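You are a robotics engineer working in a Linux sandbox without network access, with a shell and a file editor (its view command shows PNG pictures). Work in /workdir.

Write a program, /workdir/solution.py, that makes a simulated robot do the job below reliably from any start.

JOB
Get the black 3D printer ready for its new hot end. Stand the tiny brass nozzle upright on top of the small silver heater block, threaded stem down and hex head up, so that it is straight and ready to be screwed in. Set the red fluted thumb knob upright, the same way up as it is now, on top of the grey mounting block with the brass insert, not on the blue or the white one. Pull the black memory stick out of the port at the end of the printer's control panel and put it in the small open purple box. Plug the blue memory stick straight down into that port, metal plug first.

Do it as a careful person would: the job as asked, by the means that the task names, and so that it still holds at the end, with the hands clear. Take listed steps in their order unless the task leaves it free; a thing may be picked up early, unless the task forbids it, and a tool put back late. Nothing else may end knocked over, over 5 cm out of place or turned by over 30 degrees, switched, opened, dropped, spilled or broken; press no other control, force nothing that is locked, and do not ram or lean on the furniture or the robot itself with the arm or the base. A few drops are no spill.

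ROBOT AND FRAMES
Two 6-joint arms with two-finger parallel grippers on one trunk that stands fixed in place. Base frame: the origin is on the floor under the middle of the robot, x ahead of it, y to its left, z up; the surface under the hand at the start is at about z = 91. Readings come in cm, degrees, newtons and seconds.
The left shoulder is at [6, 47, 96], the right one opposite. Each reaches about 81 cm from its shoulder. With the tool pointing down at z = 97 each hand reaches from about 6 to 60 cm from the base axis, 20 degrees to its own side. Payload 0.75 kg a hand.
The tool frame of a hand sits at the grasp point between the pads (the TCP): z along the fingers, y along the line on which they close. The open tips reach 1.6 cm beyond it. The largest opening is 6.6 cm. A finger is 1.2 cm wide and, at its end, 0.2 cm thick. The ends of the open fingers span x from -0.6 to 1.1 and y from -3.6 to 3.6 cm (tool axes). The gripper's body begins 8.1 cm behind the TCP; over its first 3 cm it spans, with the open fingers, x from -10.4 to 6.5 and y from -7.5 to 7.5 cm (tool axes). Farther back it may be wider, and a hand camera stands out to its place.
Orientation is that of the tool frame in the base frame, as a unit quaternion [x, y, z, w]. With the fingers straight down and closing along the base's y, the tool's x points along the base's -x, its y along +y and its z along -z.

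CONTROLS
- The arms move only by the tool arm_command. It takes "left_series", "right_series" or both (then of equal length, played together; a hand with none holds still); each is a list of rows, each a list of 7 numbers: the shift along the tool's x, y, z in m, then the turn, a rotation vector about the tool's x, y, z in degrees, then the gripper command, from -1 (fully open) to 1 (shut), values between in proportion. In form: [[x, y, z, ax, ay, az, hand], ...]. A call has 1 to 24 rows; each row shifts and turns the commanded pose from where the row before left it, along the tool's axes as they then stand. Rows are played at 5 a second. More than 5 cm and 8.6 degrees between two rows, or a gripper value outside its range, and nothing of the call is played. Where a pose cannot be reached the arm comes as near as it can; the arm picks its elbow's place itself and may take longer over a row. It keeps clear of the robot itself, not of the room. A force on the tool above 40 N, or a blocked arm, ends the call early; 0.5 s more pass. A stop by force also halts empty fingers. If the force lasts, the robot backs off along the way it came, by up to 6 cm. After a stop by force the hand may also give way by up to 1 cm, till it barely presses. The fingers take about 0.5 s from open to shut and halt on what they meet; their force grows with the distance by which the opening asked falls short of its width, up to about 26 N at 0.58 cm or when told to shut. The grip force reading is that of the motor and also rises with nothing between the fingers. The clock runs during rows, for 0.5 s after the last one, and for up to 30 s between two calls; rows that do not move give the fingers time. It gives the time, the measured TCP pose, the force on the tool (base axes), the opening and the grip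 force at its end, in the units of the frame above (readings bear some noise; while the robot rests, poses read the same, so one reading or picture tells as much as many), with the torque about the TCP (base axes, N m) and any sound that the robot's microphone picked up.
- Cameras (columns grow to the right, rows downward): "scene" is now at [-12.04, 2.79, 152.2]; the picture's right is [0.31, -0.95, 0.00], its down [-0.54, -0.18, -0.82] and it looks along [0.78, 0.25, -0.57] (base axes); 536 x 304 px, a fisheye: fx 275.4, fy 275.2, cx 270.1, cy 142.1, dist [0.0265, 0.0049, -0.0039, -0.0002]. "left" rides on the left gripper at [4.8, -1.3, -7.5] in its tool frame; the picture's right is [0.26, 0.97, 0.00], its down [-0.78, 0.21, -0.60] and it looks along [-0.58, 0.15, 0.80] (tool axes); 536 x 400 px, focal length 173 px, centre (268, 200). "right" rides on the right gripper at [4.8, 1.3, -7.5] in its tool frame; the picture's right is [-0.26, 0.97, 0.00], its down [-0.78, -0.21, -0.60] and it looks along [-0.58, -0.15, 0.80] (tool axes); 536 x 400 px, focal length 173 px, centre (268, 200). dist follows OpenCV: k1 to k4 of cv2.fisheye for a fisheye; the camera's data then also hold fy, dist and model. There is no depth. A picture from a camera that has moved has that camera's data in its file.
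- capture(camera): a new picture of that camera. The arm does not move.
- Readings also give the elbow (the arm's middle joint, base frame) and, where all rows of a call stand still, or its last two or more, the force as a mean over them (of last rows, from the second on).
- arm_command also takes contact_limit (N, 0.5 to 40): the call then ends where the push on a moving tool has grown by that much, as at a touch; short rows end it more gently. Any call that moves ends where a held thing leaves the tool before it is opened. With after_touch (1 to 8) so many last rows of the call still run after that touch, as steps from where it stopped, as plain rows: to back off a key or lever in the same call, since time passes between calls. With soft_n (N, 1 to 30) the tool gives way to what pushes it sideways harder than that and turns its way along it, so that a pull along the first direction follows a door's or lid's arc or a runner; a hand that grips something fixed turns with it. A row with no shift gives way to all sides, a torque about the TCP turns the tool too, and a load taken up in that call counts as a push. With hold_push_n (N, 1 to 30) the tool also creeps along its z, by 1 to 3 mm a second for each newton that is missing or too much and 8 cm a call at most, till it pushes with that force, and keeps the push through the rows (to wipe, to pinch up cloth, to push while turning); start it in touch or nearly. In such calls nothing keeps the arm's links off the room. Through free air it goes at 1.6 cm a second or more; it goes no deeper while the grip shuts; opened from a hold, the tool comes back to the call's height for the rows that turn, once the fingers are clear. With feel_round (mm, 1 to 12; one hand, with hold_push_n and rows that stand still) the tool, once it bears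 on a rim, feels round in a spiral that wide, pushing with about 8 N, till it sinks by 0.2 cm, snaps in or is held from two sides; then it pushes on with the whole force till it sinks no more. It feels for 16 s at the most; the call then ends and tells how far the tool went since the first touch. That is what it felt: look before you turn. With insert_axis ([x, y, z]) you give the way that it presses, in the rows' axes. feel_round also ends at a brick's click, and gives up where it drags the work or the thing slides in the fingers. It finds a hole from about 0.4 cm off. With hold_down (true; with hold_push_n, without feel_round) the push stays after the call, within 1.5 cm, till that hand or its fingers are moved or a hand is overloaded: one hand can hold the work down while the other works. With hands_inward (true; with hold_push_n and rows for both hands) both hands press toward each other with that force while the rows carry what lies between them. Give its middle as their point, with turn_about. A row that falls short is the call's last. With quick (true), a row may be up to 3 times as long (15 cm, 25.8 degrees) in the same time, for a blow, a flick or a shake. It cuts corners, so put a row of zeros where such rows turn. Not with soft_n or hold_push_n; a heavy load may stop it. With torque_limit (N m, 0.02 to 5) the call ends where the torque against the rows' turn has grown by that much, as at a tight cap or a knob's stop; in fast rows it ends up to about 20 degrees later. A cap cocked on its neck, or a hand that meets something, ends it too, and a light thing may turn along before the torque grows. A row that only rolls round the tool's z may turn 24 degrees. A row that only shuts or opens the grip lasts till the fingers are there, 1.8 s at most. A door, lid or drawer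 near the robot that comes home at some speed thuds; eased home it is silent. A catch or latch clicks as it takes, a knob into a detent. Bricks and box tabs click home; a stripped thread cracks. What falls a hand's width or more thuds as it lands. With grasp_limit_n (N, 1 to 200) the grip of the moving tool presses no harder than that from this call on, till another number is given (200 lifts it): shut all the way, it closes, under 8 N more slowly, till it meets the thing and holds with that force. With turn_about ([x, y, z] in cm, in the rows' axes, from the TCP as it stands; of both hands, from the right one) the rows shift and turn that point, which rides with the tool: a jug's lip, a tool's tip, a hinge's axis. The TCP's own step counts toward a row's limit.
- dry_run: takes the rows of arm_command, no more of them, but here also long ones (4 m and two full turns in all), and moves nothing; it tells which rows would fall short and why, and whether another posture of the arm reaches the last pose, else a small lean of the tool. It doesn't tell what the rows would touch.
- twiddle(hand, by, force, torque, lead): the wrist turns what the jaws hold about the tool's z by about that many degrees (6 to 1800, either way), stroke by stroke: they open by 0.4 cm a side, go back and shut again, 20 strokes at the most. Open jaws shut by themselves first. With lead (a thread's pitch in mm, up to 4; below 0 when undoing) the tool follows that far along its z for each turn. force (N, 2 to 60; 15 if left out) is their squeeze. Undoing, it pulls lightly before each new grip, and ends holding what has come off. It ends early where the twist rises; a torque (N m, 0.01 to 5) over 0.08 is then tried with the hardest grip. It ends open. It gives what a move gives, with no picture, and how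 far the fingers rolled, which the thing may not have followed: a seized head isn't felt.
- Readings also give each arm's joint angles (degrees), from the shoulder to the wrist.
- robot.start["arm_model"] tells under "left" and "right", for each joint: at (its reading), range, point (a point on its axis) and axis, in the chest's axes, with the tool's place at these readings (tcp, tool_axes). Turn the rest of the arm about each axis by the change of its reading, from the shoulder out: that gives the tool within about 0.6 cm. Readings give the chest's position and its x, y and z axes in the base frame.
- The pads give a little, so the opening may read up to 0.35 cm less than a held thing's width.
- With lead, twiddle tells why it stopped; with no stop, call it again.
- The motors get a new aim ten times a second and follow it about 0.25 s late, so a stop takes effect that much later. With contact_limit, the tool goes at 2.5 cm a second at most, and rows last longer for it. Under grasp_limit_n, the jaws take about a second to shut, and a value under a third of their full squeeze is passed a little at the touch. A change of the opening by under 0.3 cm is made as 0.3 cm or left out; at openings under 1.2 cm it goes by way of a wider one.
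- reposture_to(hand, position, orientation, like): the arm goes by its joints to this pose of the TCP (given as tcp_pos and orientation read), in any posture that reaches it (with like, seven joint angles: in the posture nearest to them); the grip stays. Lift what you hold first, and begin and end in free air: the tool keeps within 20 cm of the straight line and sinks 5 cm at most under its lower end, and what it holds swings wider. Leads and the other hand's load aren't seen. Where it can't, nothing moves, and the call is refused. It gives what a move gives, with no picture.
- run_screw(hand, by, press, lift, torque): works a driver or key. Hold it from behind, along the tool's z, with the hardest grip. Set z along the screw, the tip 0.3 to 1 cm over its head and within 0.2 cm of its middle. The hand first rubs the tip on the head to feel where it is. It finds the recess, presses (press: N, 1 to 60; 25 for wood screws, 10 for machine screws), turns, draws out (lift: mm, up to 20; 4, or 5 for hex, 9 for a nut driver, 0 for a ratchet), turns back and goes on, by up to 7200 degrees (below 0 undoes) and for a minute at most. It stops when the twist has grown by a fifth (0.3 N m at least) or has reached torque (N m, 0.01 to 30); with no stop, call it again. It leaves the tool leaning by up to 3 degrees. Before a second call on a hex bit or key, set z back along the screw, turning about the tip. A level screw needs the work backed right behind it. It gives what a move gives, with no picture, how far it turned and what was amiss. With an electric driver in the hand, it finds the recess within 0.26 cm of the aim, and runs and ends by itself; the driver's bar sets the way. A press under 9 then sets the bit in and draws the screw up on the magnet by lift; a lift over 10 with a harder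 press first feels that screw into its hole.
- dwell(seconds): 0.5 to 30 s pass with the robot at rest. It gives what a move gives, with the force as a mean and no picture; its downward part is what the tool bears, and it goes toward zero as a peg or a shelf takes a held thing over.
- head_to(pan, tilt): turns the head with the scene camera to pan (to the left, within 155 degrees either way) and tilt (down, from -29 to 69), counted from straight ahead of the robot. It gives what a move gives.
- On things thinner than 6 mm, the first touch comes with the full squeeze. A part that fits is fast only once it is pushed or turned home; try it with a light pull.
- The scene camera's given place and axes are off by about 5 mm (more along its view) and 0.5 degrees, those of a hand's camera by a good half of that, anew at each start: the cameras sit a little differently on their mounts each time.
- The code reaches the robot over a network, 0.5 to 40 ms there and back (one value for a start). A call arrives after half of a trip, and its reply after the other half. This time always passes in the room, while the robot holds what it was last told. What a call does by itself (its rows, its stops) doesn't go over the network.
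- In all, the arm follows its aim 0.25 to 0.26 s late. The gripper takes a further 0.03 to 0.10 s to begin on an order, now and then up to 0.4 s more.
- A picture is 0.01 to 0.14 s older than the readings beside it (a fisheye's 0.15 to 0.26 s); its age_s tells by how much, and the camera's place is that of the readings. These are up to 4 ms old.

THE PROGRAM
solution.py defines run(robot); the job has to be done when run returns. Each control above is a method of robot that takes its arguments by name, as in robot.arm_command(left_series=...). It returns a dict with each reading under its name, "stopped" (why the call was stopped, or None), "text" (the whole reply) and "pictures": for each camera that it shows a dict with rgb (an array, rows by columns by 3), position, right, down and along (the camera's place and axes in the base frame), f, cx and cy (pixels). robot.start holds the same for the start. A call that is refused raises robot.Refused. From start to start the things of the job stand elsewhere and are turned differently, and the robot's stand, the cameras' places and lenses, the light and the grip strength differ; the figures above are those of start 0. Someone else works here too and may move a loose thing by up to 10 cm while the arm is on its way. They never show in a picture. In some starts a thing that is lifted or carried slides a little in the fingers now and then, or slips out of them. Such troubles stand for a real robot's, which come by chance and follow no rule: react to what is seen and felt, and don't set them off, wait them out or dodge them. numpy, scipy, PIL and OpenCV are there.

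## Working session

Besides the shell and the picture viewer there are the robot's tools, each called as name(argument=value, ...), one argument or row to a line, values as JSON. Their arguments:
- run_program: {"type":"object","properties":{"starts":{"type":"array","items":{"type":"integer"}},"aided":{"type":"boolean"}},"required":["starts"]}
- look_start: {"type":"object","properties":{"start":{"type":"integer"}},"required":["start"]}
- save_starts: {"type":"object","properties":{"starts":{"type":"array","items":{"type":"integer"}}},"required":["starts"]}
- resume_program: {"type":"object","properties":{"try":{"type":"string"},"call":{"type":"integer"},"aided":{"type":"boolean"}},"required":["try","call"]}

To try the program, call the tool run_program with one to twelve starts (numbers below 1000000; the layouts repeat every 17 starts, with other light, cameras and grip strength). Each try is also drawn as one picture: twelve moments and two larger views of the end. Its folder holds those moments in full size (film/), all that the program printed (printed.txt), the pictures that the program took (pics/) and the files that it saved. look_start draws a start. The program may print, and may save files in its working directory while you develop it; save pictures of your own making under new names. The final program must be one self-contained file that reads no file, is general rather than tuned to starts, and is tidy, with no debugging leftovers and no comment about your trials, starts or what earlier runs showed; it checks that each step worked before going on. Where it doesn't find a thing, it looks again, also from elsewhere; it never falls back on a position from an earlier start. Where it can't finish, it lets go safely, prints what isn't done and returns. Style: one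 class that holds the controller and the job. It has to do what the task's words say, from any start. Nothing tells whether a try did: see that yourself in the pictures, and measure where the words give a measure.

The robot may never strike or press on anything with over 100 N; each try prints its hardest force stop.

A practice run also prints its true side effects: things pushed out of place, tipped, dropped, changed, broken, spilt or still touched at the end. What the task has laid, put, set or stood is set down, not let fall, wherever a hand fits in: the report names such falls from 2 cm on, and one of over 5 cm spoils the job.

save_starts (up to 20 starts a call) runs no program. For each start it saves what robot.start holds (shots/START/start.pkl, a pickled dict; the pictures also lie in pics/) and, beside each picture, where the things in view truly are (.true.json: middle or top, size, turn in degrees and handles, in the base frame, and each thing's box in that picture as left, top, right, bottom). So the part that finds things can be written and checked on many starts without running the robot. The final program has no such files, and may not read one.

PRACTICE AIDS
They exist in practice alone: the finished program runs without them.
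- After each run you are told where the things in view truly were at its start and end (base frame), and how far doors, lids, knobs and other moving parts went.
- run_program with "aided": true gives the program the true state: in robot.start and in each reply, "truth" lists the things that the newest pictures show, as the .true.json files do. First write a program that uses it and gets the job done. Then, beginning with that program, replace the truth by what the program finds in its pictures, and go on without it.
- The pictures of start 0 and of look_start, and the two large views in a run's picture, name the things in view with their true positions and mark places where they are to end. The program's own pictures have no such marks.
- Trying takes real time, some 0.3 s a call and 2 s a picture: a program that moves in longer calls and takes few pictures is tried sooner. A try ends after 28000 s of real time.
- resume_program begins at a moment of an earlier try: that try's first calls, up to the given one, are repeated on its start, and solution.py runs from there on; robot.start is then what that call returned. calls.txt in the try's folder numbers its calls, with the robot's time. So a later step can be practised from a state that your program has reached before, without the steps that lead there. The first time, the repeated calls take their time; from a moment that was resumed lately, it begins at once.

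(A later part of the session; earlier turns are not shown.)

```bash
cd /workdir && cat dev/src/80_job.py dev/src/90_main.py
```

```text
    # ------------------------------------------------------------ the job

    def survey(self):
        """Find the printer, then look the bench over from above; this also calibrates both arms."""
        printer = self.things["printer"]
        for camera in ("scene", "left", "right"):
            self.study(camera, self.robot.start["pictures"][camera])
        for pan in (0, -25, 25):
            if printer.merit < 0.5:
                self.note(self.robot.head_to(pan=pan, tilt=40))
                self.look("scene")
        if not printer.spot:
            raise RuntimeError("the printer is not in sight")
        for arm in self.arms.values():
            self.park(arm)
        self.note(self.robot.head_to(pan=0, tilt=42))
        self.look("scene")
        for hand, x, y, height, yaw in (("right", 0, 5, 15, -20), ("right", -3, 14, 17, 35),
                                        ("left", 5, 11, 17, 0), ("left", -4, 24, 15, 40), ("left", 8, 27, 15, -35)):
            self.view_from(apply(printer.spot.pose, (x, y, 1)), [self.arms[hand]], height, yaw)

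    def stands(self, thing):
        """Whether a thing is seen to stand upright on the middle of its stand."""
        stand, top = self.things[STANDS[thing.name][0]], STANDS[thing.name][1]
        if stand.last_place is None:
            self.find(stand)
        self.find(thing)
        offset = thing.spot.pose[:3, 3] - np.r_[stand.last_place[:2], BENCH + top]
        return norm(offset[:2]) < 0.45 * stand.reach and abs(offset[2]) < 0.4 and thing.spot.pose[2, 2] > np.cos(8 * DEG)

    def revisit(self, thing):
        """Look at a thing again. If it no longer shows in its place, it will have to be found anew."""
        if thing.spot and self.view_from(apply(thing.spot.pose, thing.centre), self.arms.values(), 8) is not thing.seen:
            thing.merit = min(thing.merit, 0.5)

    def goals_on(self, target, goals):
        self.find(target)
        return on(target.spot.pose, goals)

    def stand(self, thing):
        """Stand a thing upright on its stand."""
        stand, goals = self.things[STANDS[thing.name][0]], upright(STANDS[thing.name][1])
        arm = self.holder(thing) or self.fetch(thing, grips_of(thing.name), lambda: self.goals_on(stand, goals),
                                               self.arms.values())
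        self.put(arm, stand, goals)

    def port_grip(self):
        """The arm and the grip that bring a stick to the port most easily, even if it is held askew."""
        grips, obstacles, ways = tail_grips(), self.bodies("blue stick", "black stick"), []
        for arm in self.arms.values():
            costs = grips.cost + sum(np.minimum(ease(arm, self.seat() @ turn("y", skew * DEG) @ grips.poses,
                                                     grips.width + GAP, obstacles), 30) for skew in (-7, 0, 7))
            ways.append((costs.min(), arm, grips.poses[costs.argmin()]))
        return min(ways, key=lambda way: way[0])[1:]

    def over_port(self, arm, grip):
        """Look at the port, ready to take what is in it."""
        self.open_to(arm, 3.6)
        self.travel(arm, above(arm, self.seat() @ grip, HOVER))
        return self.look(arm.hand)

    def unplug(self, arm, stick, grip):
        """Grip the stick that sits in the port and pull it out."""
        self.over_port(arm, grip)
        self.follow(arm, [above(arm, self.seat() @ grip, LIFT)], 1.2)
        self.close_in(arm, self.seat() @ grip)
        self.grasp(arm, stick, self.seat(), grip, 0.9)
        self.in_port = None
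        self.pull(arm)
        self.rise(arm, self.seat() @ grip)

    def pull(self, arm):
        """Draw the held stick straight up out of the port."""
        tool = self.tool(arm)
        for _ in range(8):
            self.sink(arm, -0.8)
            if self.height_over(arm, tool) > DEPTH + 0.4:
                return
        self.leave_in_port(arm)
        raise RuntimeError("the stick does not come out")

    def leave_in_port(self, arm):
        stick = arm.load.thing
        self.let_go(arm)
        self.in_port, stick.spot = stick.name, None
        self.rise(arm, self.tool(arm))

    def stowed(self, stick):
        """Whether a stick is seen to lie in the box."""
        box, opening = self.things["box"], block(np.linspace(-3, 3, 25), np.linspace(-2, 2, 17), [2.56])
        for yaw in (0, 45) if stick.name != self.in_port else ():
            self.find(box)
            view = self.view_from(apply(box.spot.pose, box.centre), self.arms.values(), 11, yaw, 10)
            if view and box.seen is view:
                points = apply(box.spot.pose, opening)
                clear = in_sight(view, points) & ~hidden(view.screens, view.pose[:3, 3], points, 0.3)
                foreign = ~likeness(sample(view.image, project(view, points)[None]), PAINTS["purple"])[0]
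                if np.mean(clear & foreign) > 0.08:
                    self.forget(stick)
                    stick.merit = 1.0
                    return True
        stick.merit = min(stick.merit, 0.5) if stick.spot else 0.0
        return False

    def stow(self, stick):
        """Pull a stick out of the port and lay it in the box."""
        box, goals, arm = self.things["box"], laid(stick, 0.25, (-12, 0, 12, 168, 180, 192)), self.holder(stick)
        if not arm and (stick.tumbled or stick.failed_grips):
            self.in_port = stick.name if self.sight_port(self.over_port(*self.port_grip())) is None else None
        if not arm and self.in_port:
            self.forget(stick)
            plan = self.plan(stick, self.seat(), tail_grips(), self.goals_on(box, goals), self.arms.values())
            arm, grip = (plan.arm, plan.grip) if plan else self.port_grip()
            self.unplug(arm, stick, grip)
        arm = arm or self.fetch(stick, grips_of(stick.name), lambda: self.goals_on(box, goals), self.arms.values())
        self.put(arm, box, goals)

    def meetings(self, taker, grip):
        """Poses of a stick in the air, over the open bench, at which an arm can take it by a grip."""
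        places = apply(self.things["printer"].spot.pose, block((-12, -6, 0), (13, 19, 25, 31, 37), [14]))
        tools = pinch(places, range(0, 360, 30), range(0, 91, 15), 0.9)
        tools = (tools[:, None] @ turn("z", np.array((0, 90, -90)) * DEG)).reshape(-1, 4, 4)
        joints, before = readings_for(taker, tools), readings_for(taker, tools @ shift(z=-8))
        tools = tools[(effort(taker, joints) < 4) & np.isfinite(effort(taker, before)) & (before[:, 1] < joints[:, 1])]
        costs = ease(taker, tools, np.full(len(tools), 4.4), self.bodies("blue stick"))
        return select(choices(tools @ invert(grip), costs), np.isfinite(costs))

    def hand_over(self, giver, taker, grip, meetings):
        """Pass a stick from one hand to the other."""
        load, stick = giver.load, giver.load.thing

        def sighted():
            self.look(giver.hand)
            stick.spot = place = spot(self.tool(giver) @ load.pose, 0.25, 3)
            self.look(taker.hand)
            stick.spot = None
            return place.pose

        self.look(giver.hand)
        way = self.way_to(giver, meetings)
        self.travel(giver, readings_for(giver, way.goal @ way.grip))
        self.open_to(taker, 4.4)
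        self.travel(taker, raised(taker, readings_for(taker, self.tool(giver) @ load.pose @ grip @ shift(z=-8)), 2))
        self.follow(taker, [raised(taker, readings_for(taker, sighted() @ grip @ shift(z=-3.5)), 1.3)], 1.2)
        pose = sighted()
        self.close_in(taker, pose @ grip)
        self.grasp(taker, stick, pose, grip, 0.9)
        giver.load = None
        self.open_to(giver, load.width + 1.8)
        self.glide(giver, self.tool(giver) @ shift(z=-6))

    def insert(self, arm):
        """Feed the plug into the port and push it home. Where it lands on the rim, see how far off and try again.

        The hand aims a little short, as it drifts outward when it comes down and presses.
        """
        load, aim = arm.load, -0.12 * unit((self.seat()[:3, 3] - arm.shoulder) * (1, 1, 0))
        goal = self.hover(arm, self.things["printer"], choices((SEAT @ shift(z=DEPTH))[None]))
        self.follow(arm, [above(arm, goal @ invert(load.pose), LIFT)], 1.2)
        seat = self.sight_port(self.look(arm.hand))
        seat = self.seat() if seat is None else seat
        for _ in range(8):
            self.land(arm, shift(*aim + DEPTH * Z) @ seat @ invert(load.pose))
            if (self.tool(arm) @ load.pose)[2, 3] < seat[2, 3] + 0.7 * DEPTH:
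                if self.push_home(arm):
                    return
            else:
                self.sight_foot(self.look(arm.hand), load, seat[2, 3] + DEPTH)
                aim -= np.clip(0.4 * (self.tool(arm) @ load.pose - seat)[:3, 3], -0.1, 0.1) * (1, 1, 0)
            self.pull(arm)
        self.rise(arm, self.tool(arm))
        raise RuntimeError("the plug does not go into the port")

    def land(self, arm, tool):
        """Come down on a tool pose as exactly as can be, and press lightly."""
        self.settle(arm, tool)
        if self.height_over(arm, tool) > 0.7:
            self.sink(arm, self.height_over(arm, tool) - 0.4)
            self.trim(arm, tool)
        self.sink(arm, self.height_over(arm, tool) + 0.3)
        self.press(arm, 2)

    def push_home(self, arm):
        """Push the held stick firmly down, harder if it stays high. Returns whether it was seen in and left there."""
        for limit in (0.3, 0.55):
            self.press(arm, 5)
            self.look(arm.hand)
            pose = invert(self.seat()) @ self.tool(arm) @ arm.load.pose
            if pose[2, 2] < np.cos(10 * DEG):
                break
            if pose[2, 3] < limit * DEPTH:
                self.sink(arm, -0.1)
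                self.leave_in_port(arm)
                return True
        return False

    def plugged(self, stick):
        """Whether a stick is seen to sit in the port, straight and right down."""
        if self.in_port != stick.name:
            return False
        pose = self.sight_plugged(stick)
        if pose is None:
            self.in_port = None
            self.lose(stick, self.seat()[:3, 3])
            return False
        offset = invert(self.seat()) @ pose
        return offset[2, 3] < 0.35 * DEPTH and offset[2, 2] > np.cos(7 * DEG)

    def plug(self, stick):
        """Plug a stick in. The arm that reaches it on the bench hands it to the one that reaches the port."""
        taker, grip = self.port_grip()
        giver = self.other(taker)
        if self.in_port == stick.name:
            self.unplug(taker, stick, grip)
        elif self.in_port:
            raise LookupError("the port is not free")
        if not taker.load:
            meetings = self.meetings(taker, grip)
            self.park(taker)
            if not giver.load:
                self.fetch(stick, sharing(grips_of(stick.name), giver, taker, grip), lambda: meetings, [giver])
            self.hand_over(giver, taker, grip, meetings)
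        self.park(giver)
        return self.insert(taker)

    def attempt(self, action, *things):
        """Run an action. Returns its result, or None after saying what went wrong."""
        try:
            return action(*things)
        except (RuntimeError, ValueError, self.robot.Refused) as trouble:
            print(f"Trouble: {trouble}.")
            return None

    def achieve(self, thing, holds, work):
        """Work on a thing until its step is seen to hold. Returns whether it does."""
        try:
            for count in range(6):
                if not self.holder(thing) and self.attempt(holds, thing):
                    return True
                self.attempt(work, thing)
                if count % 2:
                    self.attempt(self.unload)
            return not self.holder(thing) and self.attempt(holds, thing)
        except LookupError as trouble:
            print(f"Trouble: {trouble}.")
            self.attempt(self.unload)
            return False

    def run(self):
        steps = (("nozzle", self.stands, self.stand, "stand the nozzle on the heater block"),
                 ("knob", self.stands, self.stand, "set the knob on the grey block"),
                 ("black stick", self.stowed, self.stow, "put the black stick in the box"),
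                 ("blue stick", self.plugged, self.plug, "plug the blue stick in"))
        undone = [text for *_, text in steps]
        self.attempt(self.survey)
        for checking in (False, True) if self.things["printer"].spot else ():
            for name in STANDS if checking else ():
                self.attempt(self.revisit, self.things[name])
            undone = [text for name, holds, work, text in steps if not self.achieve(self.things[name], holds, work)]
        for arm in self.arms.values():
            self.attempt(self.unload)
            self.attempt(self.park, arm)
        print("Not done: " + "; ".join(undone) + "." if undone else "The printer is ready.")


def run(robot):
    Job(robot).run()
```

```bash
cd /workdir && cat dev/src/00_head.py dev/src/10_geometry.py dev/src/20_shapes.py dev/src/50_see.py
```

```text
"""Ready the 3D printer for its new hot end.

Lengths are in cm and angles in radians. A pose is a 4 x 4 matrix in the base frame.
"""
import functools
import itertools
from types import SimpleNamespace

import cv2
import numpy as np
from scipy.spatial import ConvexHull
from scipy.spatial.transform import Rotation

# ---------------------------------------------------------------- geometry

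X, Y, Z = np.eye(3)
DEG = np.pi / 180


def shift(x=0.0, y=0.0, z=0.0):
    pose = np.eye(4)
    pose[:3, 3] = x, y, z
    return pose


def turn(axis, angle):
    """Rotation (or a stack of them) about the x, y or z axis."""
    angle = np.asarray(angle, float)
    i, j = {"x": (1, 2), "y": (2, 0), "z": (0, 1)}[axis]
    pose = np.tile(np.eye(4), angle.shape + (1, 1))
    pose[..., i, i] = pose[..., j, j] = np.cos(angle)
    pose[..., j, i] = np.sin(angle)
    pose[..., i, j] = -np.sin(angle)
    return pose


def frame(rotation, position):
    pose = np.eye(4)
    pose[:3, :3], pose[:3, 3] = rotation, position
    return pose


def invert(pose):
    return np.linalg.inv(pose)


def apply(pose, points):
    return np.asarray(points) @ np.swapaxes(pose[..., :3, :3], -1, -2) + (
        pose[:3, 3] if pose.ndim == 2 else pose[..., None, :3, 3])


def from_twist(twist):
    """The pose given by a shift and a rotation vector."""
    return frame(cv2.Rodrigues(np.array(twist[3:], float))[0], twist[:3])


def to_twist(pose):
    return np.r_[pose[:3, 3], Rotation.from_matrix(pose[:3, :3]).as_rotvec()]


def pose_error(pose, goal):
    """Shift and rotation vector that lead from pose to goal, in base axes."""
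    return np.r_[goal[:3, 3] - pose[:3, 3], to_twist(goal @ invert(pose))[3:]]


def nudge(pose, step):
    """Shift a pose and turn it about its own origin, in base axes."""
    return frame(from_twist(step)[:3, :3] @ pose[:3, :3], pose[:3, 3] + step[:3])


def adjoint(pose):
    """Matrix that turns a twist in a pose's own frame into one about the base's origin."""
    rotation, matrix = pose[:3, :3], np.zeros((6, 6))
    matrix[:3, :3] = matrix[3:, 3:] = rotation
    matrix[:3, 3:] = np.cross(pose[:3, 3], rotation.T).T
    return matrix


def norm(vectors):
    return np.linalg.norm(vectors, axis=-1)


def unit(vectors):
    return vectors / np.maximum(norm(vectors), 1e-12)[..., None]


def solid(points, paint=None):
    """A convex body. Its paint says how its outline shows in a picture."""
    points = np.asarray(points, float)
    hull = ConvexHull(points)
    planes, face = np.unique(hull.equations.round(5) + 0.0, axis=0, return_inverse=True)
    face = face.ravel()
    edges = np.array([(*np.delete(corners, k), face[i], face[j])
                      for i, corners in enumerate(hull.simplices)
                      for k, j in enumerate(hull.neighbors[i]) if j > i and face[i] != face[j]])
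    middle = (points.min(0) + points.max(0)) / 2
    return SimpleNamespace(points=points, planes=planes, ends=edges[:, :2], faces=edges[:, 2:],
                           middle=middle, radius=norm(points - middle).max(), paint=paint)


def moved(shape, pose):
    """A shape (a list of solids) put at a pose."""
    return [SimpleNamespace(**{**vars(part), "points": apply(pose, part.points),
                               "planes": part.planes @ invert(pose), "middle": apply(pose, part.middle)})
            for part in shape]


def prism(outline, bottom, top):
    return np.array([(x, y, z) for z in (bottom, top) for x, y in outline])


def polygon(radius, sides=16, phase=0.0):
    angles = phase + np.arange(sides) * 2 * np.pi / sides
    return radius * np.c_[np.cos(angles), np.sin(angles)]


def rounded(length, width, radius):
    arc = polygon(radius, 12)[:4] + (length / 2 - radius, width / 2 - radius)
    return np.vstack([arc * sign for sign in ((1, 1), (-1, 1), (-1, -1), (1, -1))])


def block(xs, ys, zs):
    return np.array(list(itertools.product(xs, ys, zs)), float)


def scatter(shape, spacing):
    """Points all over a shape, its corners among them."""
    points = [part.points for part in shape]
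    for a, b in itertools.chain(*(itertools.combinations(part.points, 2) for part in shape)):
        points.append(np.linspace(a, b, int(2 * norm(b - a) / spacing) + 2))
    points = np.vstack(points)
    first = np.unique(np.round(points / spacing), axis=0, return_index=True)[1]
    return points[np.union1d(first, np.arange(sum(len(part.points) for part in shape)))]


def distance(shape, points, limit=8.0):
    """Lower bound of each point's distance from a shape (negative inside), up to a limit."""
    result = np.full(len(points), limit)
    low, high = points.min(0), points.max(0)
    for part in shape:
        near, far = part.points.min(0) - limit, part.points.max(0) + limit
        if (near < high).all() and (far > low).all():
            close = np.flatnonzero(((points > near) & (points < far)).all(1))
            gap = (part.planes[:, :3] @ points[close].T + part.planes[:, 3:]).max(0, initial=-np.inf)
            result[close] = np.minimum(result[close], gap)
    return result


def crossing(part, eye, points, margin=0.0):
    """Where the ray from eye (0) through each point (1) enters a solid; inf if it misses."""
    start = part.planes[:, :3] @ eye + part.planes[:, 3] - margin
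    rate = (points - eye) @ part.planes[:, :3].T
    reach = -start / np.where(np.abs(rate) < 1e-9, 1e-9, rate)
    enter = np.where(rate <= -1e-9, reach, 0.0).max(1, initial=0.0)
    leave = np.where(rate > -1e-9, reach, np.inf).min(1)
    return np.where(enter < leave, enter, np.inf)


def hidden(shape, eye, points, margin=0.0):
    """Which points lie behind a shape, as seen from eye."""
    result = np.zeros(len(points), bool)
    rays = points - eye
    for part in shape:
        along = np.clip(rays @ (part.middle - eye) / (rays * rays).sum(1), 0, 1)
        if (norm(eye + along[:, None] * rays - part.middle) < part.radius + 2 * margin).any():
            result |= crossing(part, eye, points, margin) < 0.995
    return result


# ---------------------------------------------------------------- arm kinematics
# Joints are heading, shoulder, elbow, forearm roll, wrist pitch and tool roll,
# all zero with the arm straight up.

JOINT_AXES = "zyyzyz"


def link_frames(arm, joints):
    """Frames at the six joints and the tool frame, for one posture or a stack of them."""
    joints = np.asarray(joints, float)
    pose, frames = shift(*arm.shoulder), []
    for i, length in enumerate((0, arm.upper, arm.fore, 0, 0, arm.tool)):
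        pose = pose @ turn(JOINT_AXES[i], joints[..., i])
        frames.append(pose)
        pose = pose @ shift(z=length)
    return frames + [pose]


def forward(arm, joints):
    return link_frames(arm, joints)[-1]


def inverse(arm, pose):
    """Elbow-up joints for a tool pose or a stack of them; NaN where it is out of reach."""
    wrist = pose[..., :3, 3] - arm.tool * pose[..., :3, 2] - arm.shoulder
    heading = np.arctan2(wrist[..., 1], wrist[..., 0])
    bend = (norm(wrist) ** 2 - arm.upper ** 2 - arm.fore ** 2) / (2 * arm.upper * arm.fore)
    elbow = np.arccos(np.where(np.abs(bend) <= 1, bend, np.nan))
    shoulder = (np.arctan2(norm(wrist[..., :2]), wrist[..., 2])
                - np.arctan2(arm.fore * np.sin(elbow), arm.upper + arm.fore * np.cos(elbow)))
    rest = turn("y", -shoulder - elbow) @ turn("z", -heading) @ pose
    return np.stack([heading, shoulder, elbow, np.arctan2(rest[..., 1, 2], rest[..., 0, 2]),
                     np.arccos(np.clip(rest[..., 2, 2], -1, 1)),
                     np.arctan2(rest[..., 2, 1], -rest[..., 2, 0])], -1)


def joint_lines(frames):
    """A point on each joint's axis, and the axis."""
    return (np.array([pose[:3, 3] for pose in frames[:6]]),
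            np.array([pose[:3, "xyz".index(axis)] for pose, axis in zip(frames, JOINT_AXES)]))


def arm_geometry(start, hand):
    """Link lengths and joint limits from the robot's own arm model."""
    model, real = start["arm_model"][hand], [0, 1, 3, 4, 5, 6]
    points = np.array(model["point"])[real] + start["chest position"]
    tcp = np.add(model["tcp"], start["chest position"])
    arm = SimpleNamespace(hand=hand, shoulder=points[1], upper=norm(points[2] - points[1]),
                          fore=norm(points[4] - points[2]), tool=norm(tcp - points[4]))
    joints = inverse(arm, frame(np.transpose(model["tool_axes"]), tcp))
    signs = np.sign((joint_lines(link_frames(arm, joints))[1] * np.array(model["axis"])[real]).sum(1))
    travel = (np.array(model["range"])[real] - np.array(model["at"])[real, None]) * DEG
    arm.limits = np.sort(joints[:, None] + signs[:, None] * travel, axis=1)
    return arm
# ---------------------------------------------------------------- what things look like


def paint(mix, hue=(0, 180), saturation=(0.28, 1), value=(0.2, 9), inset=0.0, signed=True):
    """A colour: its range, the mix of channels that is higher on it than on its ground, whether
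    that can be relied on, and how far inside (px) its edges show."""
    return dict(mix=np.array(mix, float), hue=hue, saturation=saturation, value=value, inset=inset, signed=signed)


PAINTS = {
    "red": paint((1, -0.7, -0.5), (357, 15), inset=0.28),
    "blue": paint((-1, 0, 0.9), (222, 16), inset=0.58),
    "held blue": paint((-1, 0, 0.9), (222, 16), inset=0.1),
    "purple": paint((0, -1.2, 0.9), (265, 22), value=(0.1, 9), inset=0.3),
    "brass": paint((0.6, 0.4, -1.1), (43, 17), (0.2, 1), inset=0.2),
    "held brass": paint((0.15, 0.05, -0.9), (43, 180), (0, 1), (0, 9), inset=0.1),
    "orange": paint((1, 0, -1), (20, 12)),
    "green": paint((-1, 1.5, -0.5), (130, 30), (0.2, 1)),
    "cyan": paint((-1, 0, 1), (202, 18), (0.15, 1)),
    "grey": paint((-0.4, -0.4, -0.4), saturation=(0, 0.25), value=(0.3, 0.84), inset=0.12),
    "black": paint((-0.33, -0.33, -0.33), saturation=(0, 1), value=(0, 0.4), inset=0.12),
    "silver": paint((0.33, 0.33, 0.33), saturation=(0, 0.35), value=(0.36, 9), inset=-0.1),
    "bench": paint((0.33, 0.33, 0.33), saturation=(0, 0.18), value=(0.7, 9)),
    "steel": paint((0.5, 0.5, 0.5), saturation=(0, 0.25), value=(0.3, 9), signed=False),
}

BENCH = 91.0
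SEAT, DEPTH = shift(z=5.5) @ turn("z", np.pi), 1.0  # a plugged stick in the printer's frame, and how deep it sits
STANDS = {"nozzle": ("heater", 1.05), "knob": ("grey block", 2.0)}  # what is to stand on what, and how high


def knob_shape():
    plate = prism([(2 * a - 0.17 * s * b, 2 * b + 0.17 * s * a) for a, b in polygon(1, 4) for s in (1, -1)], 0, 1.12)
    return [solid(plate, "red"), solid(apply(turn("z", np.pi / 4), plate), "red"),
            solid(prism(polygon(0.9), 1.12, 1.96), "red")]


def nozzle_shape(colour):
    head = np.vstack([prism(polygon(0.46, 6), 1.14, 1.55), prism(polygon(0.08, 6), 1.55, 1.98)])
    return [solid(prism(polygon(0.29, 12), 0, 1.14), colour), solid(head, colour)]


def stick_shape(colour, metal="steel"):
    """Upright, with the end of its plug at the origin."""
    half = np.array((0.89, 0.45, 2.0))
    body = np.vstack([block(*np.outer(half - 0.19 * (1 - axis), (-1, 1))) for axis in (X, Y, Z)])
    return [solid(body + 3.2 * Z, colour), solid(block((-0.6, 0.6), (-0.225, 0.225), (0, 1.2)), metal)]


def heater_shape():
    return [solid(block((-0.98, 0.98), (-0.98, 0.98), (0, 1.0)), "steel")] + [
        solid(prism(polygon(0.3, 10) + middle, 1.08, 1.1), "steel") for middle in ((-0.4, 0), (0.5, 0.5))]


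def mount_shape():
    return [solid(np.vstack([prism(rounded(4.2, 3.0, 0.41), 0, 1), prism(rounded(4.41, 3.21, 0.52), 0.11, 1.74),
                             prism(rounded(3.97, 2.77, 0.3), 1, 1.96)]), "grey")]


def box_shape():
    return [solid(prism(rounded(7.22, 5.18, 0.49), 0, 2.56), "purple")]


def box_walls():
    return [solid(block((-3.6, 3.6), (side * 2.32, side * 2.6), (0, 2.56))) for side in (1, -1)] + [
        solid(block((side * 3.33, side * 3.61), (-2.6, 2.6), (0, 2.56))) for side in (1, -1)]


def printer_shape():
    """With the bench under its port at the origin, and the panel running along x."""
    panel = [(x, y, z) for x in (4, 34.2) for y, z in ((5.95, 0.4), (-1.5, 6.75), (-1.5, 0.4))]
    parts = [block((-0.95, 0.95), (-0.6, 0.6), (5.5, 6.4)), block((-2.5, 2.5), (-1.5, 1.5), (2, 5.5)), panel,
             block((-6, 36), (-57, -1.5), (2, 6)), block((-0.5, 30.5), (-44, -12.5), (6, 10)),
             block((-10, 40), (-38, -24), (28, 37)), block((-7, 37), (-38, -32), (60, 64))]
    for x in (-6.8, 36.8):
        parts += [block((x - 1, x + 1), (-5.2, -2.4), (4, 7.5)), block((0.9 * x - 0.9, 0.9 * x + 3.9), (-6.6, -1.8), (0, 2)),
                  np.vstack([block((x - 0.6, x + 0.6), (y - 0.7, y + 0.7), [z]) for y, z in ((-3.9, 7), (-34, 59.5))]),
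                  block((0.9 * x + 0.2, 0.9 * x + 2.8), (-37, -32), (6, 62))]
    return [solid(points) for points in parts]


def marks_shape():
    """The number plate and the buttons on the printer's panel."""
    marks = (((6.1, -0.05, 5.25), block((-1.13, 1.13), (-1.13, 1.13), (-0.01, 0)), "cyan"),
             ((7.6, 3.45, 3.27), prism(polygon(0.78), -0.27, 0), "orange"),
             ((11.6, 2.66, 3.9), prism(polygon(0.75), -0.27, 0), "green"),
             ((32, 3.14, 3.45), prism(polygon(0.89), -0.27, 0), "red"))
    return [solid(apply(shift(*place) @ turn("x", -40 * DEG), points), colour) for place, points, colour in marks]


def port_shape():
    """The bright ring round the port and the hole in it, in the frame of a stick that is plugged in."""
    return [solid(prism(rounded(2.0, 1.3, 0.25), DEPTH - 0.01, DEPTH), "silver"),
            solid(block((-0.7, 0.7), (-0.35, 0.35), (DEPTH, DEPTH + 0.01)), "black")]


@functools.lru_cache(maxsize=64)
def fingers_shape(width):
    """Both fingers, their ends first, in the tool frame."""
    neck = np.array([(-1.4, 0.36, -2), (1.77, 0.36, -2), (-1.4, 1.68, -2), (1.6, 1.68, -2)])
    end = np.vstack([block((-0.13, 0.85), (0.02, 0.16), [1.6]), neck])
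    root = np.vstack([neck, block((-2.0, 2.3), (0.5, 2.3), [-3.6]),
                      block((-2.1, 3.0), (0.6, 2.4), (-5, -6.5)), block((-2.2, 2.2), (0.7, 2.4), [-8.1])])
    return [solid((points + (0, width / 2, 0)) * (1, side, 1), colour)
            for points, colour in ((end, "black"), (root, None)) for side in (1, -1)]


def palm_shape(hand):
    """Rail, motor, camera and bracket, in the tool frame."""
    side = -1.3 if hand == "left" else 1.3
    return [solid(block((-2.3, 2.3), (-7.5, 7.5), (-11.2, -8.1))),
            solid(block((-3, 3), (-3.4, 3.4), (-20, -11))),
            solid(block((-10.4, -2), (-2.7, 2.7), (-14.5, -9.6))),
            solid(block((2, 6.5), (side - 1.2, side + 1.2), (-9.8, -7.4)))]


def kind(shape, rests, centre, reach):
    """What a thing looks like, the poses in which it may lie, its middle and its half size."""
    poses = []
    for tilt, yaws in rests:
        pose = tilt @ shift(*-np.array(centre, float))
        pose[2, 3] -= min(apply(pose, part.points)[:, 2].min() for part in shape)
        poses.append(turn("z", np.array(yaws) * DEG) @ pose)
    return SimpleNamespace(shape=shape, rests=poses, centre=np.array(centre, float), reach=reach)


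def catalogue():
    level, flat, round_trip = np.eye(4), turn("x", 90 * DEG), range(0, 360, 15)
    lying = [(flat, round_trip), (turn("y", 90 * DEG), round_trip)]
    things = {
        "printer": kind(marks_shape(), [], (7.6, 3.45, 3.27), 0.7),
        "knob": kind(knob_shape(), [(level, (0, 15, 30)), (flat @ flat, (0, 15, 30))], (0, 0, 0.8), 1.7),
        "box": kind(box_shape(), [(level, range(0, 180, 12))], (0, 0, 1.5), 3.0),
        "blue stick": kind(stick_shape("blue"), lying, (0, 0, 3.2), 1.2),
        "grey block": kind(mount_shape(), [(level, range(0, 180, 12))], (0, 0, 1.0), 1.8),
        "nozzle": kind(nozzle_shape("brass"), [(level, (0, 30)), (turn("x", 86 * DEG), round_trip)], (0, 0, 1.05), 0.5),
        "heater": kind(heater_shape(), [(level, round_trip)], (0, 0, 0.6), 1.1),
        "black stick": kind(stick_shape("black"), lying, (0, 0, 3.2), 1.2)}
    things["printer"].rests = [turn("z", np.arange(-40, 41, 5) * DEG) @ shift(-7.6, -3.45)]
    for name, thing in things.items():
        thing.name, thing.spot, thing.merit, thing.seen = name, None, 0.0, None
        thing.last_place, thing.tumbled, thing.refuted, thing.failed_grips = None, False, [], []
        thing.body, thing.held_shape = [solid(np.vstack([part.points for part in thing.shape]))], thing.shape
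    things["nozzle"].held_shape = nozzle_shape("held brass")
    things["blue stick"].held_shape = stick_shape("held blue", "silver")
    things["printer"].body, things["box"].body = printer_shape(), box_walls()
    return things
# ---------------------------------------------------------------- the controller and the job


class Job:
    def __init__(self, robot):
        self.robot = robot
        self.arms = {hand: make_arm(robot.start, hand) for hand in ("left", "right")}
        self.things = catalogue()
        self.views = []
        self.in_port = "black stick"
        self.estimate = SimpleNamespace(columns={})
        self.head_mount = unknown_pose((0.5, 0.5, 0.7), 0.6)
        self.grid = np.stack(np.meshgrid(np.arange(15, 85, 0.25), np.arange(-70, 70, 0.25), BENCH,
                                         indexing="ij"), -1)[:, :, 0]
        self.bare = np.zeros(self.grid.shape[:2], bool)
        self.note(robot.start)

    def note(self, reply):
        """Take the readings of a reply. Fingers that have come together have lost their load."""
        for hand, arm in self.arms.items():
            pose = frame(Rotation.from_quat(reply[f"{hand}_orientation"]).as_matrix(), reply[f"{hand}_tcp_pos"])
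            arm.joints = inverse(arm, pose)
            arm.width = reply[f"{hand}_grip_width"]
        for arm in self.arms.values():
            if arm.load and arm.width < 0.3:
                thing, arm.load = arm.load.thing, None
                self.lose(thing, self.tool(arm)[:3, 3])
                raise RuntimeError(f"the {thing.name} slipped out of the fingers")
        return reply

    def tool(self, arm):
        return true_frames(arm, arm.joints)[-1]

    def other(self, arm):
        return self.arms["left" if arm.hand == "right" else "right"]

    def seat(self):
        return self.things["printer"].spot.pose @ SEAT

    def holder(self, thing):
        return next((arm for arm in self.arms.values() if arm.load and arm.load.thing is thing), None)

    def bodies(self, *but):
        """The solids of everything whose place is known, but for the things named."""
        poses = {name: thing.spot.pose for name, thing in self.things.items() if thing.spot}
        if self.in_port and "printer" in poses:
            poses[self.in_port] = self.seat()
        poses.update({arm.load.thing.name: self.tool(arm) @ arm.load.pose for arm in self.arms.values() if arm.load})
        return [part for name, pose in poses.items() if name not in but for part in moved(self.things[name].body, pose)]

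    def obstacles(self, arm):
        """All that an arm has to keep clear of."""
        return self.bodies(arm.load and arm.load.thing.name) + arm_shape(self.other(arm))

    # ------------------------------------------------------------ seeing

    def look(self, camera):
        return self.study(camera, self.robot.capture(camera=camera)["pictures"][camera])

    def study(self, camera, picture):
        """Find what a picture shows, and improve all estimates by it."""
        view = make_view(camera, picture)
        view.arm = arm = self.arms.get(camera)
        view.mount = arm.errors.mount if arm else self.head_mount
        view.slack = unknown_pose(0.025, 0.06) if arm else unknown_pose(0.2, 0.2)
        view.joints = arm.joints if arm else None
        aim_view(view)
        if self.views:
            self.views[-1].image = None
        self.views.append(view)
        if arm and arm.width > 1.6 and not arm.load:
            self.sight_fingers(view)
        view.screens = [part for one in self.arms.values() for part in arm_shape(one)[:5 if one is arm else None]]
        if arm and arm.load:
            self.sight_load(view, arm.load)
        for thing in self.things.values():
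            if thing.spot:
                self.track(view, thing)
        self.refine(view)
        if any([self.detect(view, thing) for thing in self.things.values()
                if thing.merit < SURE and thing.name != self.in_port and not self.holder(thing)]):
            self.refine(view)
        self.bare |= bare_bench(view, self.grid)
        return view

    def sight_fingers(self, view):
        """The fingers' outline tells how the camera sits on the hand."""
        first = id(view.mount) not in self.estimate.columns
        found = fit(view, fingers_shape(round(view.arm.width, 2))[:2], view.tool, doubt(0.3, 0.3),
                    reaches=(8, 5, 3, 2, 1.5) if first else (3, 1.5))
        if found and found.support > 0.5:
            edges = select(found.edges, found.edges.points[:, 2] > -1.9)
            edges.weight *= 0.25
            view.sightings.append((None, edges))

    @staticmethod
    def sight_load(view, load):
        """See how a held thing sits between the fingers, where it may have slid or turned."""
        found = fit_held(view, load, 0, 0, 0.04, 1)
        bar = found.support + 0.15 if found else 0.5
        if bar < 1:
            fits = [fit_held(view, load, sunk, angle, 0.15, 8)
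                    for sunk in (-0.5, 0, 0.4, 0.8) for angle in (0, -15, 15, -32, 32)]
            better = [entry for entry in fits if entry and entry.support > bar]
            found = max(better, key=lambda entry: entry.support, default=found)
        if found and found.support > 0.4:
            load.pose = invert(view.tool) @ found.pose

    @staticmethod
    def sight_foot(view, load, level):
        """See more closely how a held thing sits, now that its foot is known to bear at a level."""
        fits = [fit_held(view, load, (view.tool @ load.pose)[2, 3] - level, angle, 0.015, 2) for angle in (0, -3, 3, -6, 6)]
        found = max(filter(None, fits), key=lambda entry: entry.support, default=None)
        if found and found.support > 0.35:
            load.pose = invert(view.tool) @ found.pose

    def sight_port(self, view):
        """The pose in which a stick will sit in the port, if the port shows and is empty."""
        screens = view.screens + self.bodies("printer", self.in_port)
        found = fit(view, port_shape(), self.seat(), doubt((0.3, 0.3, 0.01), (0.1, 0.1, 0.5)), screens, (5, 3, 2, 1.5))
        return found.pose if found and found.score > 0.65 else None

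    def sight_plugged(self, stick):
        """The pose of a stick in the port, where it may lean or sit too high, if it shows there."""
        for yaw in (0, 45, -45):
            view = self.view_from(apply(self.seat(), (0, 0, 3)), self.arms.values(), 8, yaw, 35)
            fits = [view and fit(view, stick.shape, shift(z=height) @ self.seat() @ turn("x", lean * DEG),
                                 doubt((0.1, 0.12, 0.15), (3, 3, 3)), self.screens_for(view, stick), (5, 3, 2, 1.5))
                    for height in (0, 0.7) for lean in (0, -6, 6, -12, 12)]
            found = max(filter(None, fits), key=lambda found: found.score - 0.004 * found.strain, default=None)
            if found and found.score > 0.45:
                return found.pose
        return None

    def screens_for(self, view, thing):
        return view.screens + self.bodies(thing.name)

    def track(self, view, thing):
        """Fit a thing where it is expected. One that should show there and does not is forgotten."""
        pose, screens = thing.spot.pose, self.screens_for(view, thing)
        middle, eye = apply(pose, thing.centre), view.pose[:3, 3]
        if unit(middle - eye) @ view.pose[:3, 2] < 0.45:
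            return
        edges, visible = outline(view, thing.shape, pose, screens)
        if visible < 0.45 or len(edges.points) < 10:
            return
        spread, size = expected_doubt(self.estimate, view, thing.spot), scale(view, middle)
        across = view.pose[:3, :2]
        radius = min(1.5 + size * (0.15 + 3 * np.trace(across.T @ spread[:3, :3] @ across) ** 0.5), 30)
        step, _ = slide(view, edges, radius)
        guess = shift(*eye + norm(middle - eye) * sight_line(view, project(view, middle) + step) - middle) @ pose
        found = fit(view, thing.shape, guess, 2 * spread + doubt(0.1, 1), screens)
        clear = visible > 0.85 and size > 5 and thing.name != "printer"
        if not found or found.score < 0.5:
            if clear and not (found and found.score > 0.3):
                self.forget(thing)
            return
        if clear and size > 1.3 * thing.spot.checked_at and found.score < 0.9:
            thing.spot.checked_at = size
            other = match(view, thing, apply(found.pose, thing.centre), thing.spot.ground, screens)
            if other and other.score > found.score + 0.08:
                self.adopt(view, thing, other)
                return
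        self.enter(view, thing, found)

    def forget(self, thing):
        for view in self.views:
            view.sightings = [entry for entry in view.sightings if entry[0] is None or entry[0] is not thing.spot]
        thing.spot, thing.merit = None, 0.0

    def lose(self, thing, point):
        """A thing has fallen from a point, and may lie any way up."""
        self.forget(thing)
        thing.last_place, thing.tumbled, thing.refuted = np.r_[point[:2], BENCH + 1], True, []

    def adopt(self, view, thing, found):
        """Believe from now on that a thing rests where it was matched."""
        for one in [thing] + self.rivals(thing, found.rest):
            self.forget(one)
        thing.spot = spot(found.rest)
        thing.spot.checked_at = scale(view, found.rest[:3, 3])
        thing.spot.ground = apply(found.rest, thing.body[0].points)[:, 2].min()
        self.enter(view, thing, found)

    def enter(self, view, thing, found):
        view.sightings.append((thing.spot, found.edges))
        thing.merit, thing.seen = max(thing.merit, merit(view, thing, found)), view
        if thing.merit >= SURE:
            thing.last_place = apply(thing.spot.pose, thing.centre)

    def detect(self, view, thing):
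        """Search a picture for a thing that lies on the bench."""
        printer, allowed = self.things["printer"], self.grid[..., 0] > 0
        if thing is not printer:
            if not printer.spot:
                return False
            x, y, _ = np.moveaxis(apply(invert(printer.spot.pose), self.grid), -1, 0)
            allowed = (((y > -1.5) & (x < 4)) | (y > 5.5) | (x < -6)) & np.any(
                [norm(self.grid - arm.shoulder) < 76 for arm in self.arms.values()], 0)
        if thing.last_place is not None:
            allowed &= norm(self.grid - thing.last_place) < 28
        screens, best, bar = self.screens_for(view, thing), None, max(thing.merit + 0.03, 0.4)
        for rank, point in enumerate(blobs(view, thing, self.grid, allowed)):
            for found in filter(None, (match(view, thing, point, ground, screens)
                                       for ground in self.grounds(view, thing, point))):
                found.score *= 0.7 ** any(norm((found.rest[:3, 3] - place)[:2]) < 2.5 for place in thing.refuted)
                moved_on = thing.last_place is not None and norm(apply(found.rest, thing.centre) - thing.last_place) > 0.9
                worth = merit(view, thing, found) * 0.85 ** moved_on
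                if worth * 0.95 ** rank > bar and all(one.merit < worth - 0.1 for one in self.rivals(thing, found.rest)):
                    best, bar = found, worth * 0.95 ** rank
        if best:
            self.adopt(view, thing, best)
        return bool(best)

    def grounds(self, view, thing, point):
        """The heights at which a thing that shows at a point may rest: on the bench, or on its stand."""
        name, top = STANDS.get(thing.name, (None, 0))
        stand = self.things.get(name)
        if stand and stand.last_place is not None:
            offset = on_level(view, project(view, point), point[2] + top) - stand.last_place
            if norm(offset[:2]) < 1.3 * stand.reach:
                return BENCH + top, BENCH
        return BENCH,

    def rivals(self, thing, pose):
        """The other things that are believed to lie where a thing would at a pose."""
        others = [(rival, apply(rival.spot.pose, rival.centre) - apply(pose, thing.centre))
                  for rival in self.things.values()
                  if rival.spot and rival is not thing and not {rival.name, thing.name} & {"printer", "box"}]
        return [rival for rival, offset in others
                if norm(offset[:2]) < max(rival.reach, thing.reach) + 0.4 and abs(offset[2]) < 0.75]

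    def refine(self, view):
        """Fit all unknowns to all sightings, and drop those of the new view that disagree."""
        def miss(place, edges):
            pixels = project(view, apply(view.tool if place is None else place.pose, edges.points))
            return np.average(np.abs(((edges.pixels - pixels) * edges.normals).sum(1)), weights=edges.weight + 1e-6)

        if not view.sightings:
            return
        tolerance = max(miss(*entry) for entry in view.sightings)
        while tolerance > 1.2:
            adjust(self.views, tolerance)
            tolerance /= 2.5
        self.estimate = adjust(self.views, 0.6)
        view.sightings = [entry for entry in view.sightings if miss(*entry) < 1.0]
        for thing in self.things.values():
            if thing.spot and thing.seen is view and all(place is not thing.spot for place, _ in view.sightings):
                thing.seen = None
                if thing.name != "printer":
                    self.forget(thing)
```

```bash
cd /workdir && cat dev/debug.py dev/hooks.py | head -150; for s in 31 20 30 28; do echo == $s; cat runs/017_start$s/printed.txt | tail -8; grep -n -i "stop\|Trouble" runs/017_start$s/log.txt | cut -c1-220 | head; done
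```

```text
# ======== DEV ONLY ========
import pickle, time, traceback
np.set_printoptions(linewidth=200, suppress=True, precision=2)
TN = {'brass nozzle':'nozzle','heater block':'heater','red fluted knob':'knob','grey mounting block':'grey block','purple project box':'box','blue memory stick':'blue stick','black memory stick':'black stick','printer one stick port':'printer'}
LOG = []; TRUTH = {}; TXT = open('log.txt', 'w')
def say(*a):
    print('[%d]' % len(LOG), *a, file=TXT); TXT.flush()
class Spy:
    def __init__(s, r): s.r = r; s.start = r.start; s.Refused = r.Refused; s.t = 0; s.clock = 0; s.tr(r.start)
    def tr(s, r):
        for t in r.get('truth', []):
            if t['name'] in TN: TRUTH[TN[t['name']]] = t
    def __getattr__(s, n):
        def f(**k):
            t = time.time(); r = getattr(s.r, n)(**k); s.t += time.time() - t; s.tr(r); s.clock = r.get('clock', s.clock)
            LOG.append((n, k, r))
            if r.get('stopped') or 'reach' in r.get('text', '') and n != 'dry_run': say('STOP', r['stopped'], r['text'][:160].split('\n')[0])
            return r
        return f
def terr(th, pose=None):
    t = TRUTH.get(th.name)
    if not t or (pose is None and not th.spot): return ''
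    P = th.spot.pose if pose is None else pose
    if th.name == 'printer': return str((P[:2, 3] - t['top'][:2]).round(2))
    return str((apply(P, (0, 0, {'nozzle': 1., 'knob': 1., 'grey block': 1., 'heater': .55, 'box': 1.3}.get(th.name, 2.6))) - t['centre']).round(2))
def wrap(name, after=None, before=None):
    f = getattr(Job, name, None)
    if f is None: return
    def g(self, *a, **k):
        if before: before(self, *a, **k)
        r = f(self, *a, **k)
        if after: after(self, r, *a, **k)
        return r
    setattr(Job, name, g)
wrap('study', lambda s, v, *a: say('view', v.camera, 'F' * any(p is None for p, _ in v.sightings), ' '.join('%s%s%.2f%s' % (t.name[:4], '*' if t.seen is v else '-', t.merit, terr(t) if t.seen is v else '') for t in s.things.values() if t.spot)))
STATE = []
wrap('study', lambda s, v, *a: hasattr(v, 'arm') and STATE.append(dict(call=len(LOG), camera=v.camera, pose=v.pose, tool=getattr(v, 'tool', None), screens=v.screens, width=v.arm and v.arm.width, truth=dict(TRUTH),
     load=v.arm and v.arm.load and (v.arm.load.thing.name, v.arm.load.pose), things={n: t.spot.pose for n, t in s.things.items() if t.spot})))
#HOOKS
def run(robot):
    spy = Spy(robot); t = time.time(); c = time.process_time(); job = Job(spy)
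    try:
        (globals().get('experiment') or Job.run)(job)
    except Exception:
        traceback.print_exc(); say(traceback.format_exc())
    finally:
        print('calls %d pics %d clock %.0f real %.0f cpu %.0f' % (len(LOG), len(job.views), spy.clock, time.time() - t, time.process_time() - c))
        for h, a in job.arms.items(): say(h, 'zero', a.errors.zero.value / DEG, 'base', a.errors.base.value * [1, 1, 1, 57, 57, 57], 'mount', a.errors.mount.value * [1, 1, 1, 57, 57, 57])
        say('final', ' '.join('%s %.2f %s' % (t.name, t.merit, terr(t)) for t in job.things.values()))
        for _, _, r in LOG:
            for p in r.get('pictures', {}).values(): p['rgb'] = cv2.imencode('.png', p['rgb'])[1]
        pickle.dump((robot.start, LOG), open('log.pkl', 'wb')); pickle.dump(STATE, open('state.pkl', 'wb'))
def tpose(n):
    t = TRUTH.get(n)
    return '%s c%s tilt %s yaw %s z%s' % (n, t['centre'], t.get('tilt'), t.get('yaw'), t.get('foot_top_z')) if t else n + ' ?'
def _st(s, a): return 'tip %s F %s w %.2f' % (apply(s.tool(a), PAD), next((r[a.hand + '_force'] for _, _, r in LOG[::-1] if a.hand + '_force' in r), None), a.width)
wrap('plan', lambda s, p, th, pose, *a: p and (not th.spot or pose is th.spot.pose) and say('plan', th.name, p.arm.hand, '%.1f' % p.cost, 'z', (pose @ p.grip)[:3, 2], 'xz %.1f' % (pose @ p.grip)[2, 0], '->', (p.goal @ p.grip)[:3, 2]))
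wrap('settle', lambda s, r, a, g, *x, **k: say('settled', pose_error(s.tool(a) @ shift(*PAD), g @ shift(*PAD)) * [1, 1, 1, 57, 57, 57], _st(s, a)))
wrap('glide', lambda s, r, a, g, *x, **k: say('glided', pose_error(s.tool(a) @ shift(*PAD), g @ shift(*PAD)) * [1, 1, 1, 57, 57, 57], _st(s, a), r or ''))
wrap('travel', lambda s, r, a, q: say('travelled', a.hand, (a.joints - q) / DEG))
wrap('open_to', lambda s, r, a, w: say('open %.2f' % w, _st(s, a)))
def _pre(s, v, l): l.before = l.pose
def _post(s, r, v, l):
    P = v.tool @ l.pose; t = TRUTH.get(l.thing.name)
    say('load', l.pose is not l.before, 'slid', pose_error(l.before, l.pose) * [1, 1, 1, 57, 57, 57], 'err', terr(l.thing, P), 'tilt %.1f' % (np.arccos(P[2, 2]) / DEG), t and t.get('tilt'))
wrap('sight_load_', _post, _pre)
wrap('find', None, lambda s, th: th.merit < SURE and say('find', th.name, '%.2f' % th.merit))
wrap('sink', lambda s, r, a, d, **k: say('sank %.2f of %.2f' % (r, d), _st(s, a), LOG[-1][2].get(a.hand + '_mean force')))
_sl = Job.sight_load
def _sl2(s, v, l): _pre(s, v, l); _sl(v, l); _post(s, None, v, l)
Job.sight_load = staticmethod(lambda v, l: _sl2(None, v, l))
_sf = Job.sight_foot
def _sf2(s, v, l, z):
    _pre(s, v, l); _sf(v, l, z); P = v.tool @ l.pose; t = TRUTH.get('blue stick')
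    say('foot', l.pose is not l.before, 'before', (v.tool @ l.before - s.seat())[:3, 3], 'after', (P - s.seat())[:3, 3], 'axis', P[:2, 2] / DEG, t and (np.subtract(t['centre'], TRUTH['printer']['top']), t['tilt']))
Job.sight_foot = _sf2
wrap('land', lambda s, r, a, t: say('landed', (s.tool(a) @ a.load.pose - s.seat())[:3, 3], 'aim', (t @ a.load.pose - s.seat())[:2, 3]))

def _sticks(s, *a, **k): say('   truth:', tpose('black stick') if s.things['black stick'].merit < 1 else tpose('blue stick'))
wrap('leave_in_port', _sticks)
wrap('sight_port', lambda s, r, v: say('port', r is not None and ((r[:3, 3] - TRUTH.get('printer', {}).get('top', 0)), (r - s.seat())[:3, 3])))
wrap('sight_plugged', lambda s, r, t: say('plugged at', r is not None and pose_error(s.seat(), r) * [1, 1, 1, 57, 57, 57], tpose(t.name)))
wrap('lower', lambda s, r, a, t: say('   lowered', tpose(a.load.thing.name)))
for _n in ('stands', 'stowed', 'plugged'): wrap(_n, lambda s, r, t, _n=_n: say('==', _n, t.name, r, tpose(t.name)))
for _n in ('stand', 'stow', 'plug', 'hand_over', 'insert', 'pull', 'push_home', 'unload'): wrap(_n, None, lambda s, *a, _n=_n: say('====', _n))
_print = print
def print(*a, **k):
    if 'file' not in k: say('PRINT', *a); sys.exc_info()[0] and say(traceback.format_exc()[-700:])
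    _print(*a, **k)
import sys
== 31
Trouble: the arm met something.
The printer is ready.
calls 176 pics 47 clock 295 real 482 cpu 34
36:[37] STOP stopped in row 3 (right hand): the force on the tool passed its limit at 40 N (the readings are from after the stop); the commanded pose is now the measured one clock: 81.8
74:[68] STOP stopped in row 3 (right hand): the force on the tool passed its limit at 40 N (the readings are from after the stop); the commanded pose is now the measured one clock: 127.7
90:[82] STOP stopped in row 6 (right hand): the force on the tool passed its limit at 40 N (the readings are from after the stop); the commanded pose is now the measured one clock: 145.0
91:[83] STOP stopped in row 4 (right hand): the force on the tool passed its limit at 40 N (the readings are from after the stop); the commanded pose is now the measured one clock: 146.3
92:[83] PRINT Trouble: the arm met something.
== 20
Trouble: the fingers missed the blue stick.
The printer is ready.
calls 179 pics 47 clock 324 real 522 cpu 38
123:[120] PRINT Trouble: the fingers missed the blue stick.
== 30
Trouble: the fingers missed the nozzle.
The printer is ready.
calls 234 pics 62 clock 419 real 664 cpu 49
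77:[69] PRINT Trouble: the fingers missed the nozzle.
== 28
The printer is ready.
calls 220 pics 49 clock 353 real 583 cpu 44
```

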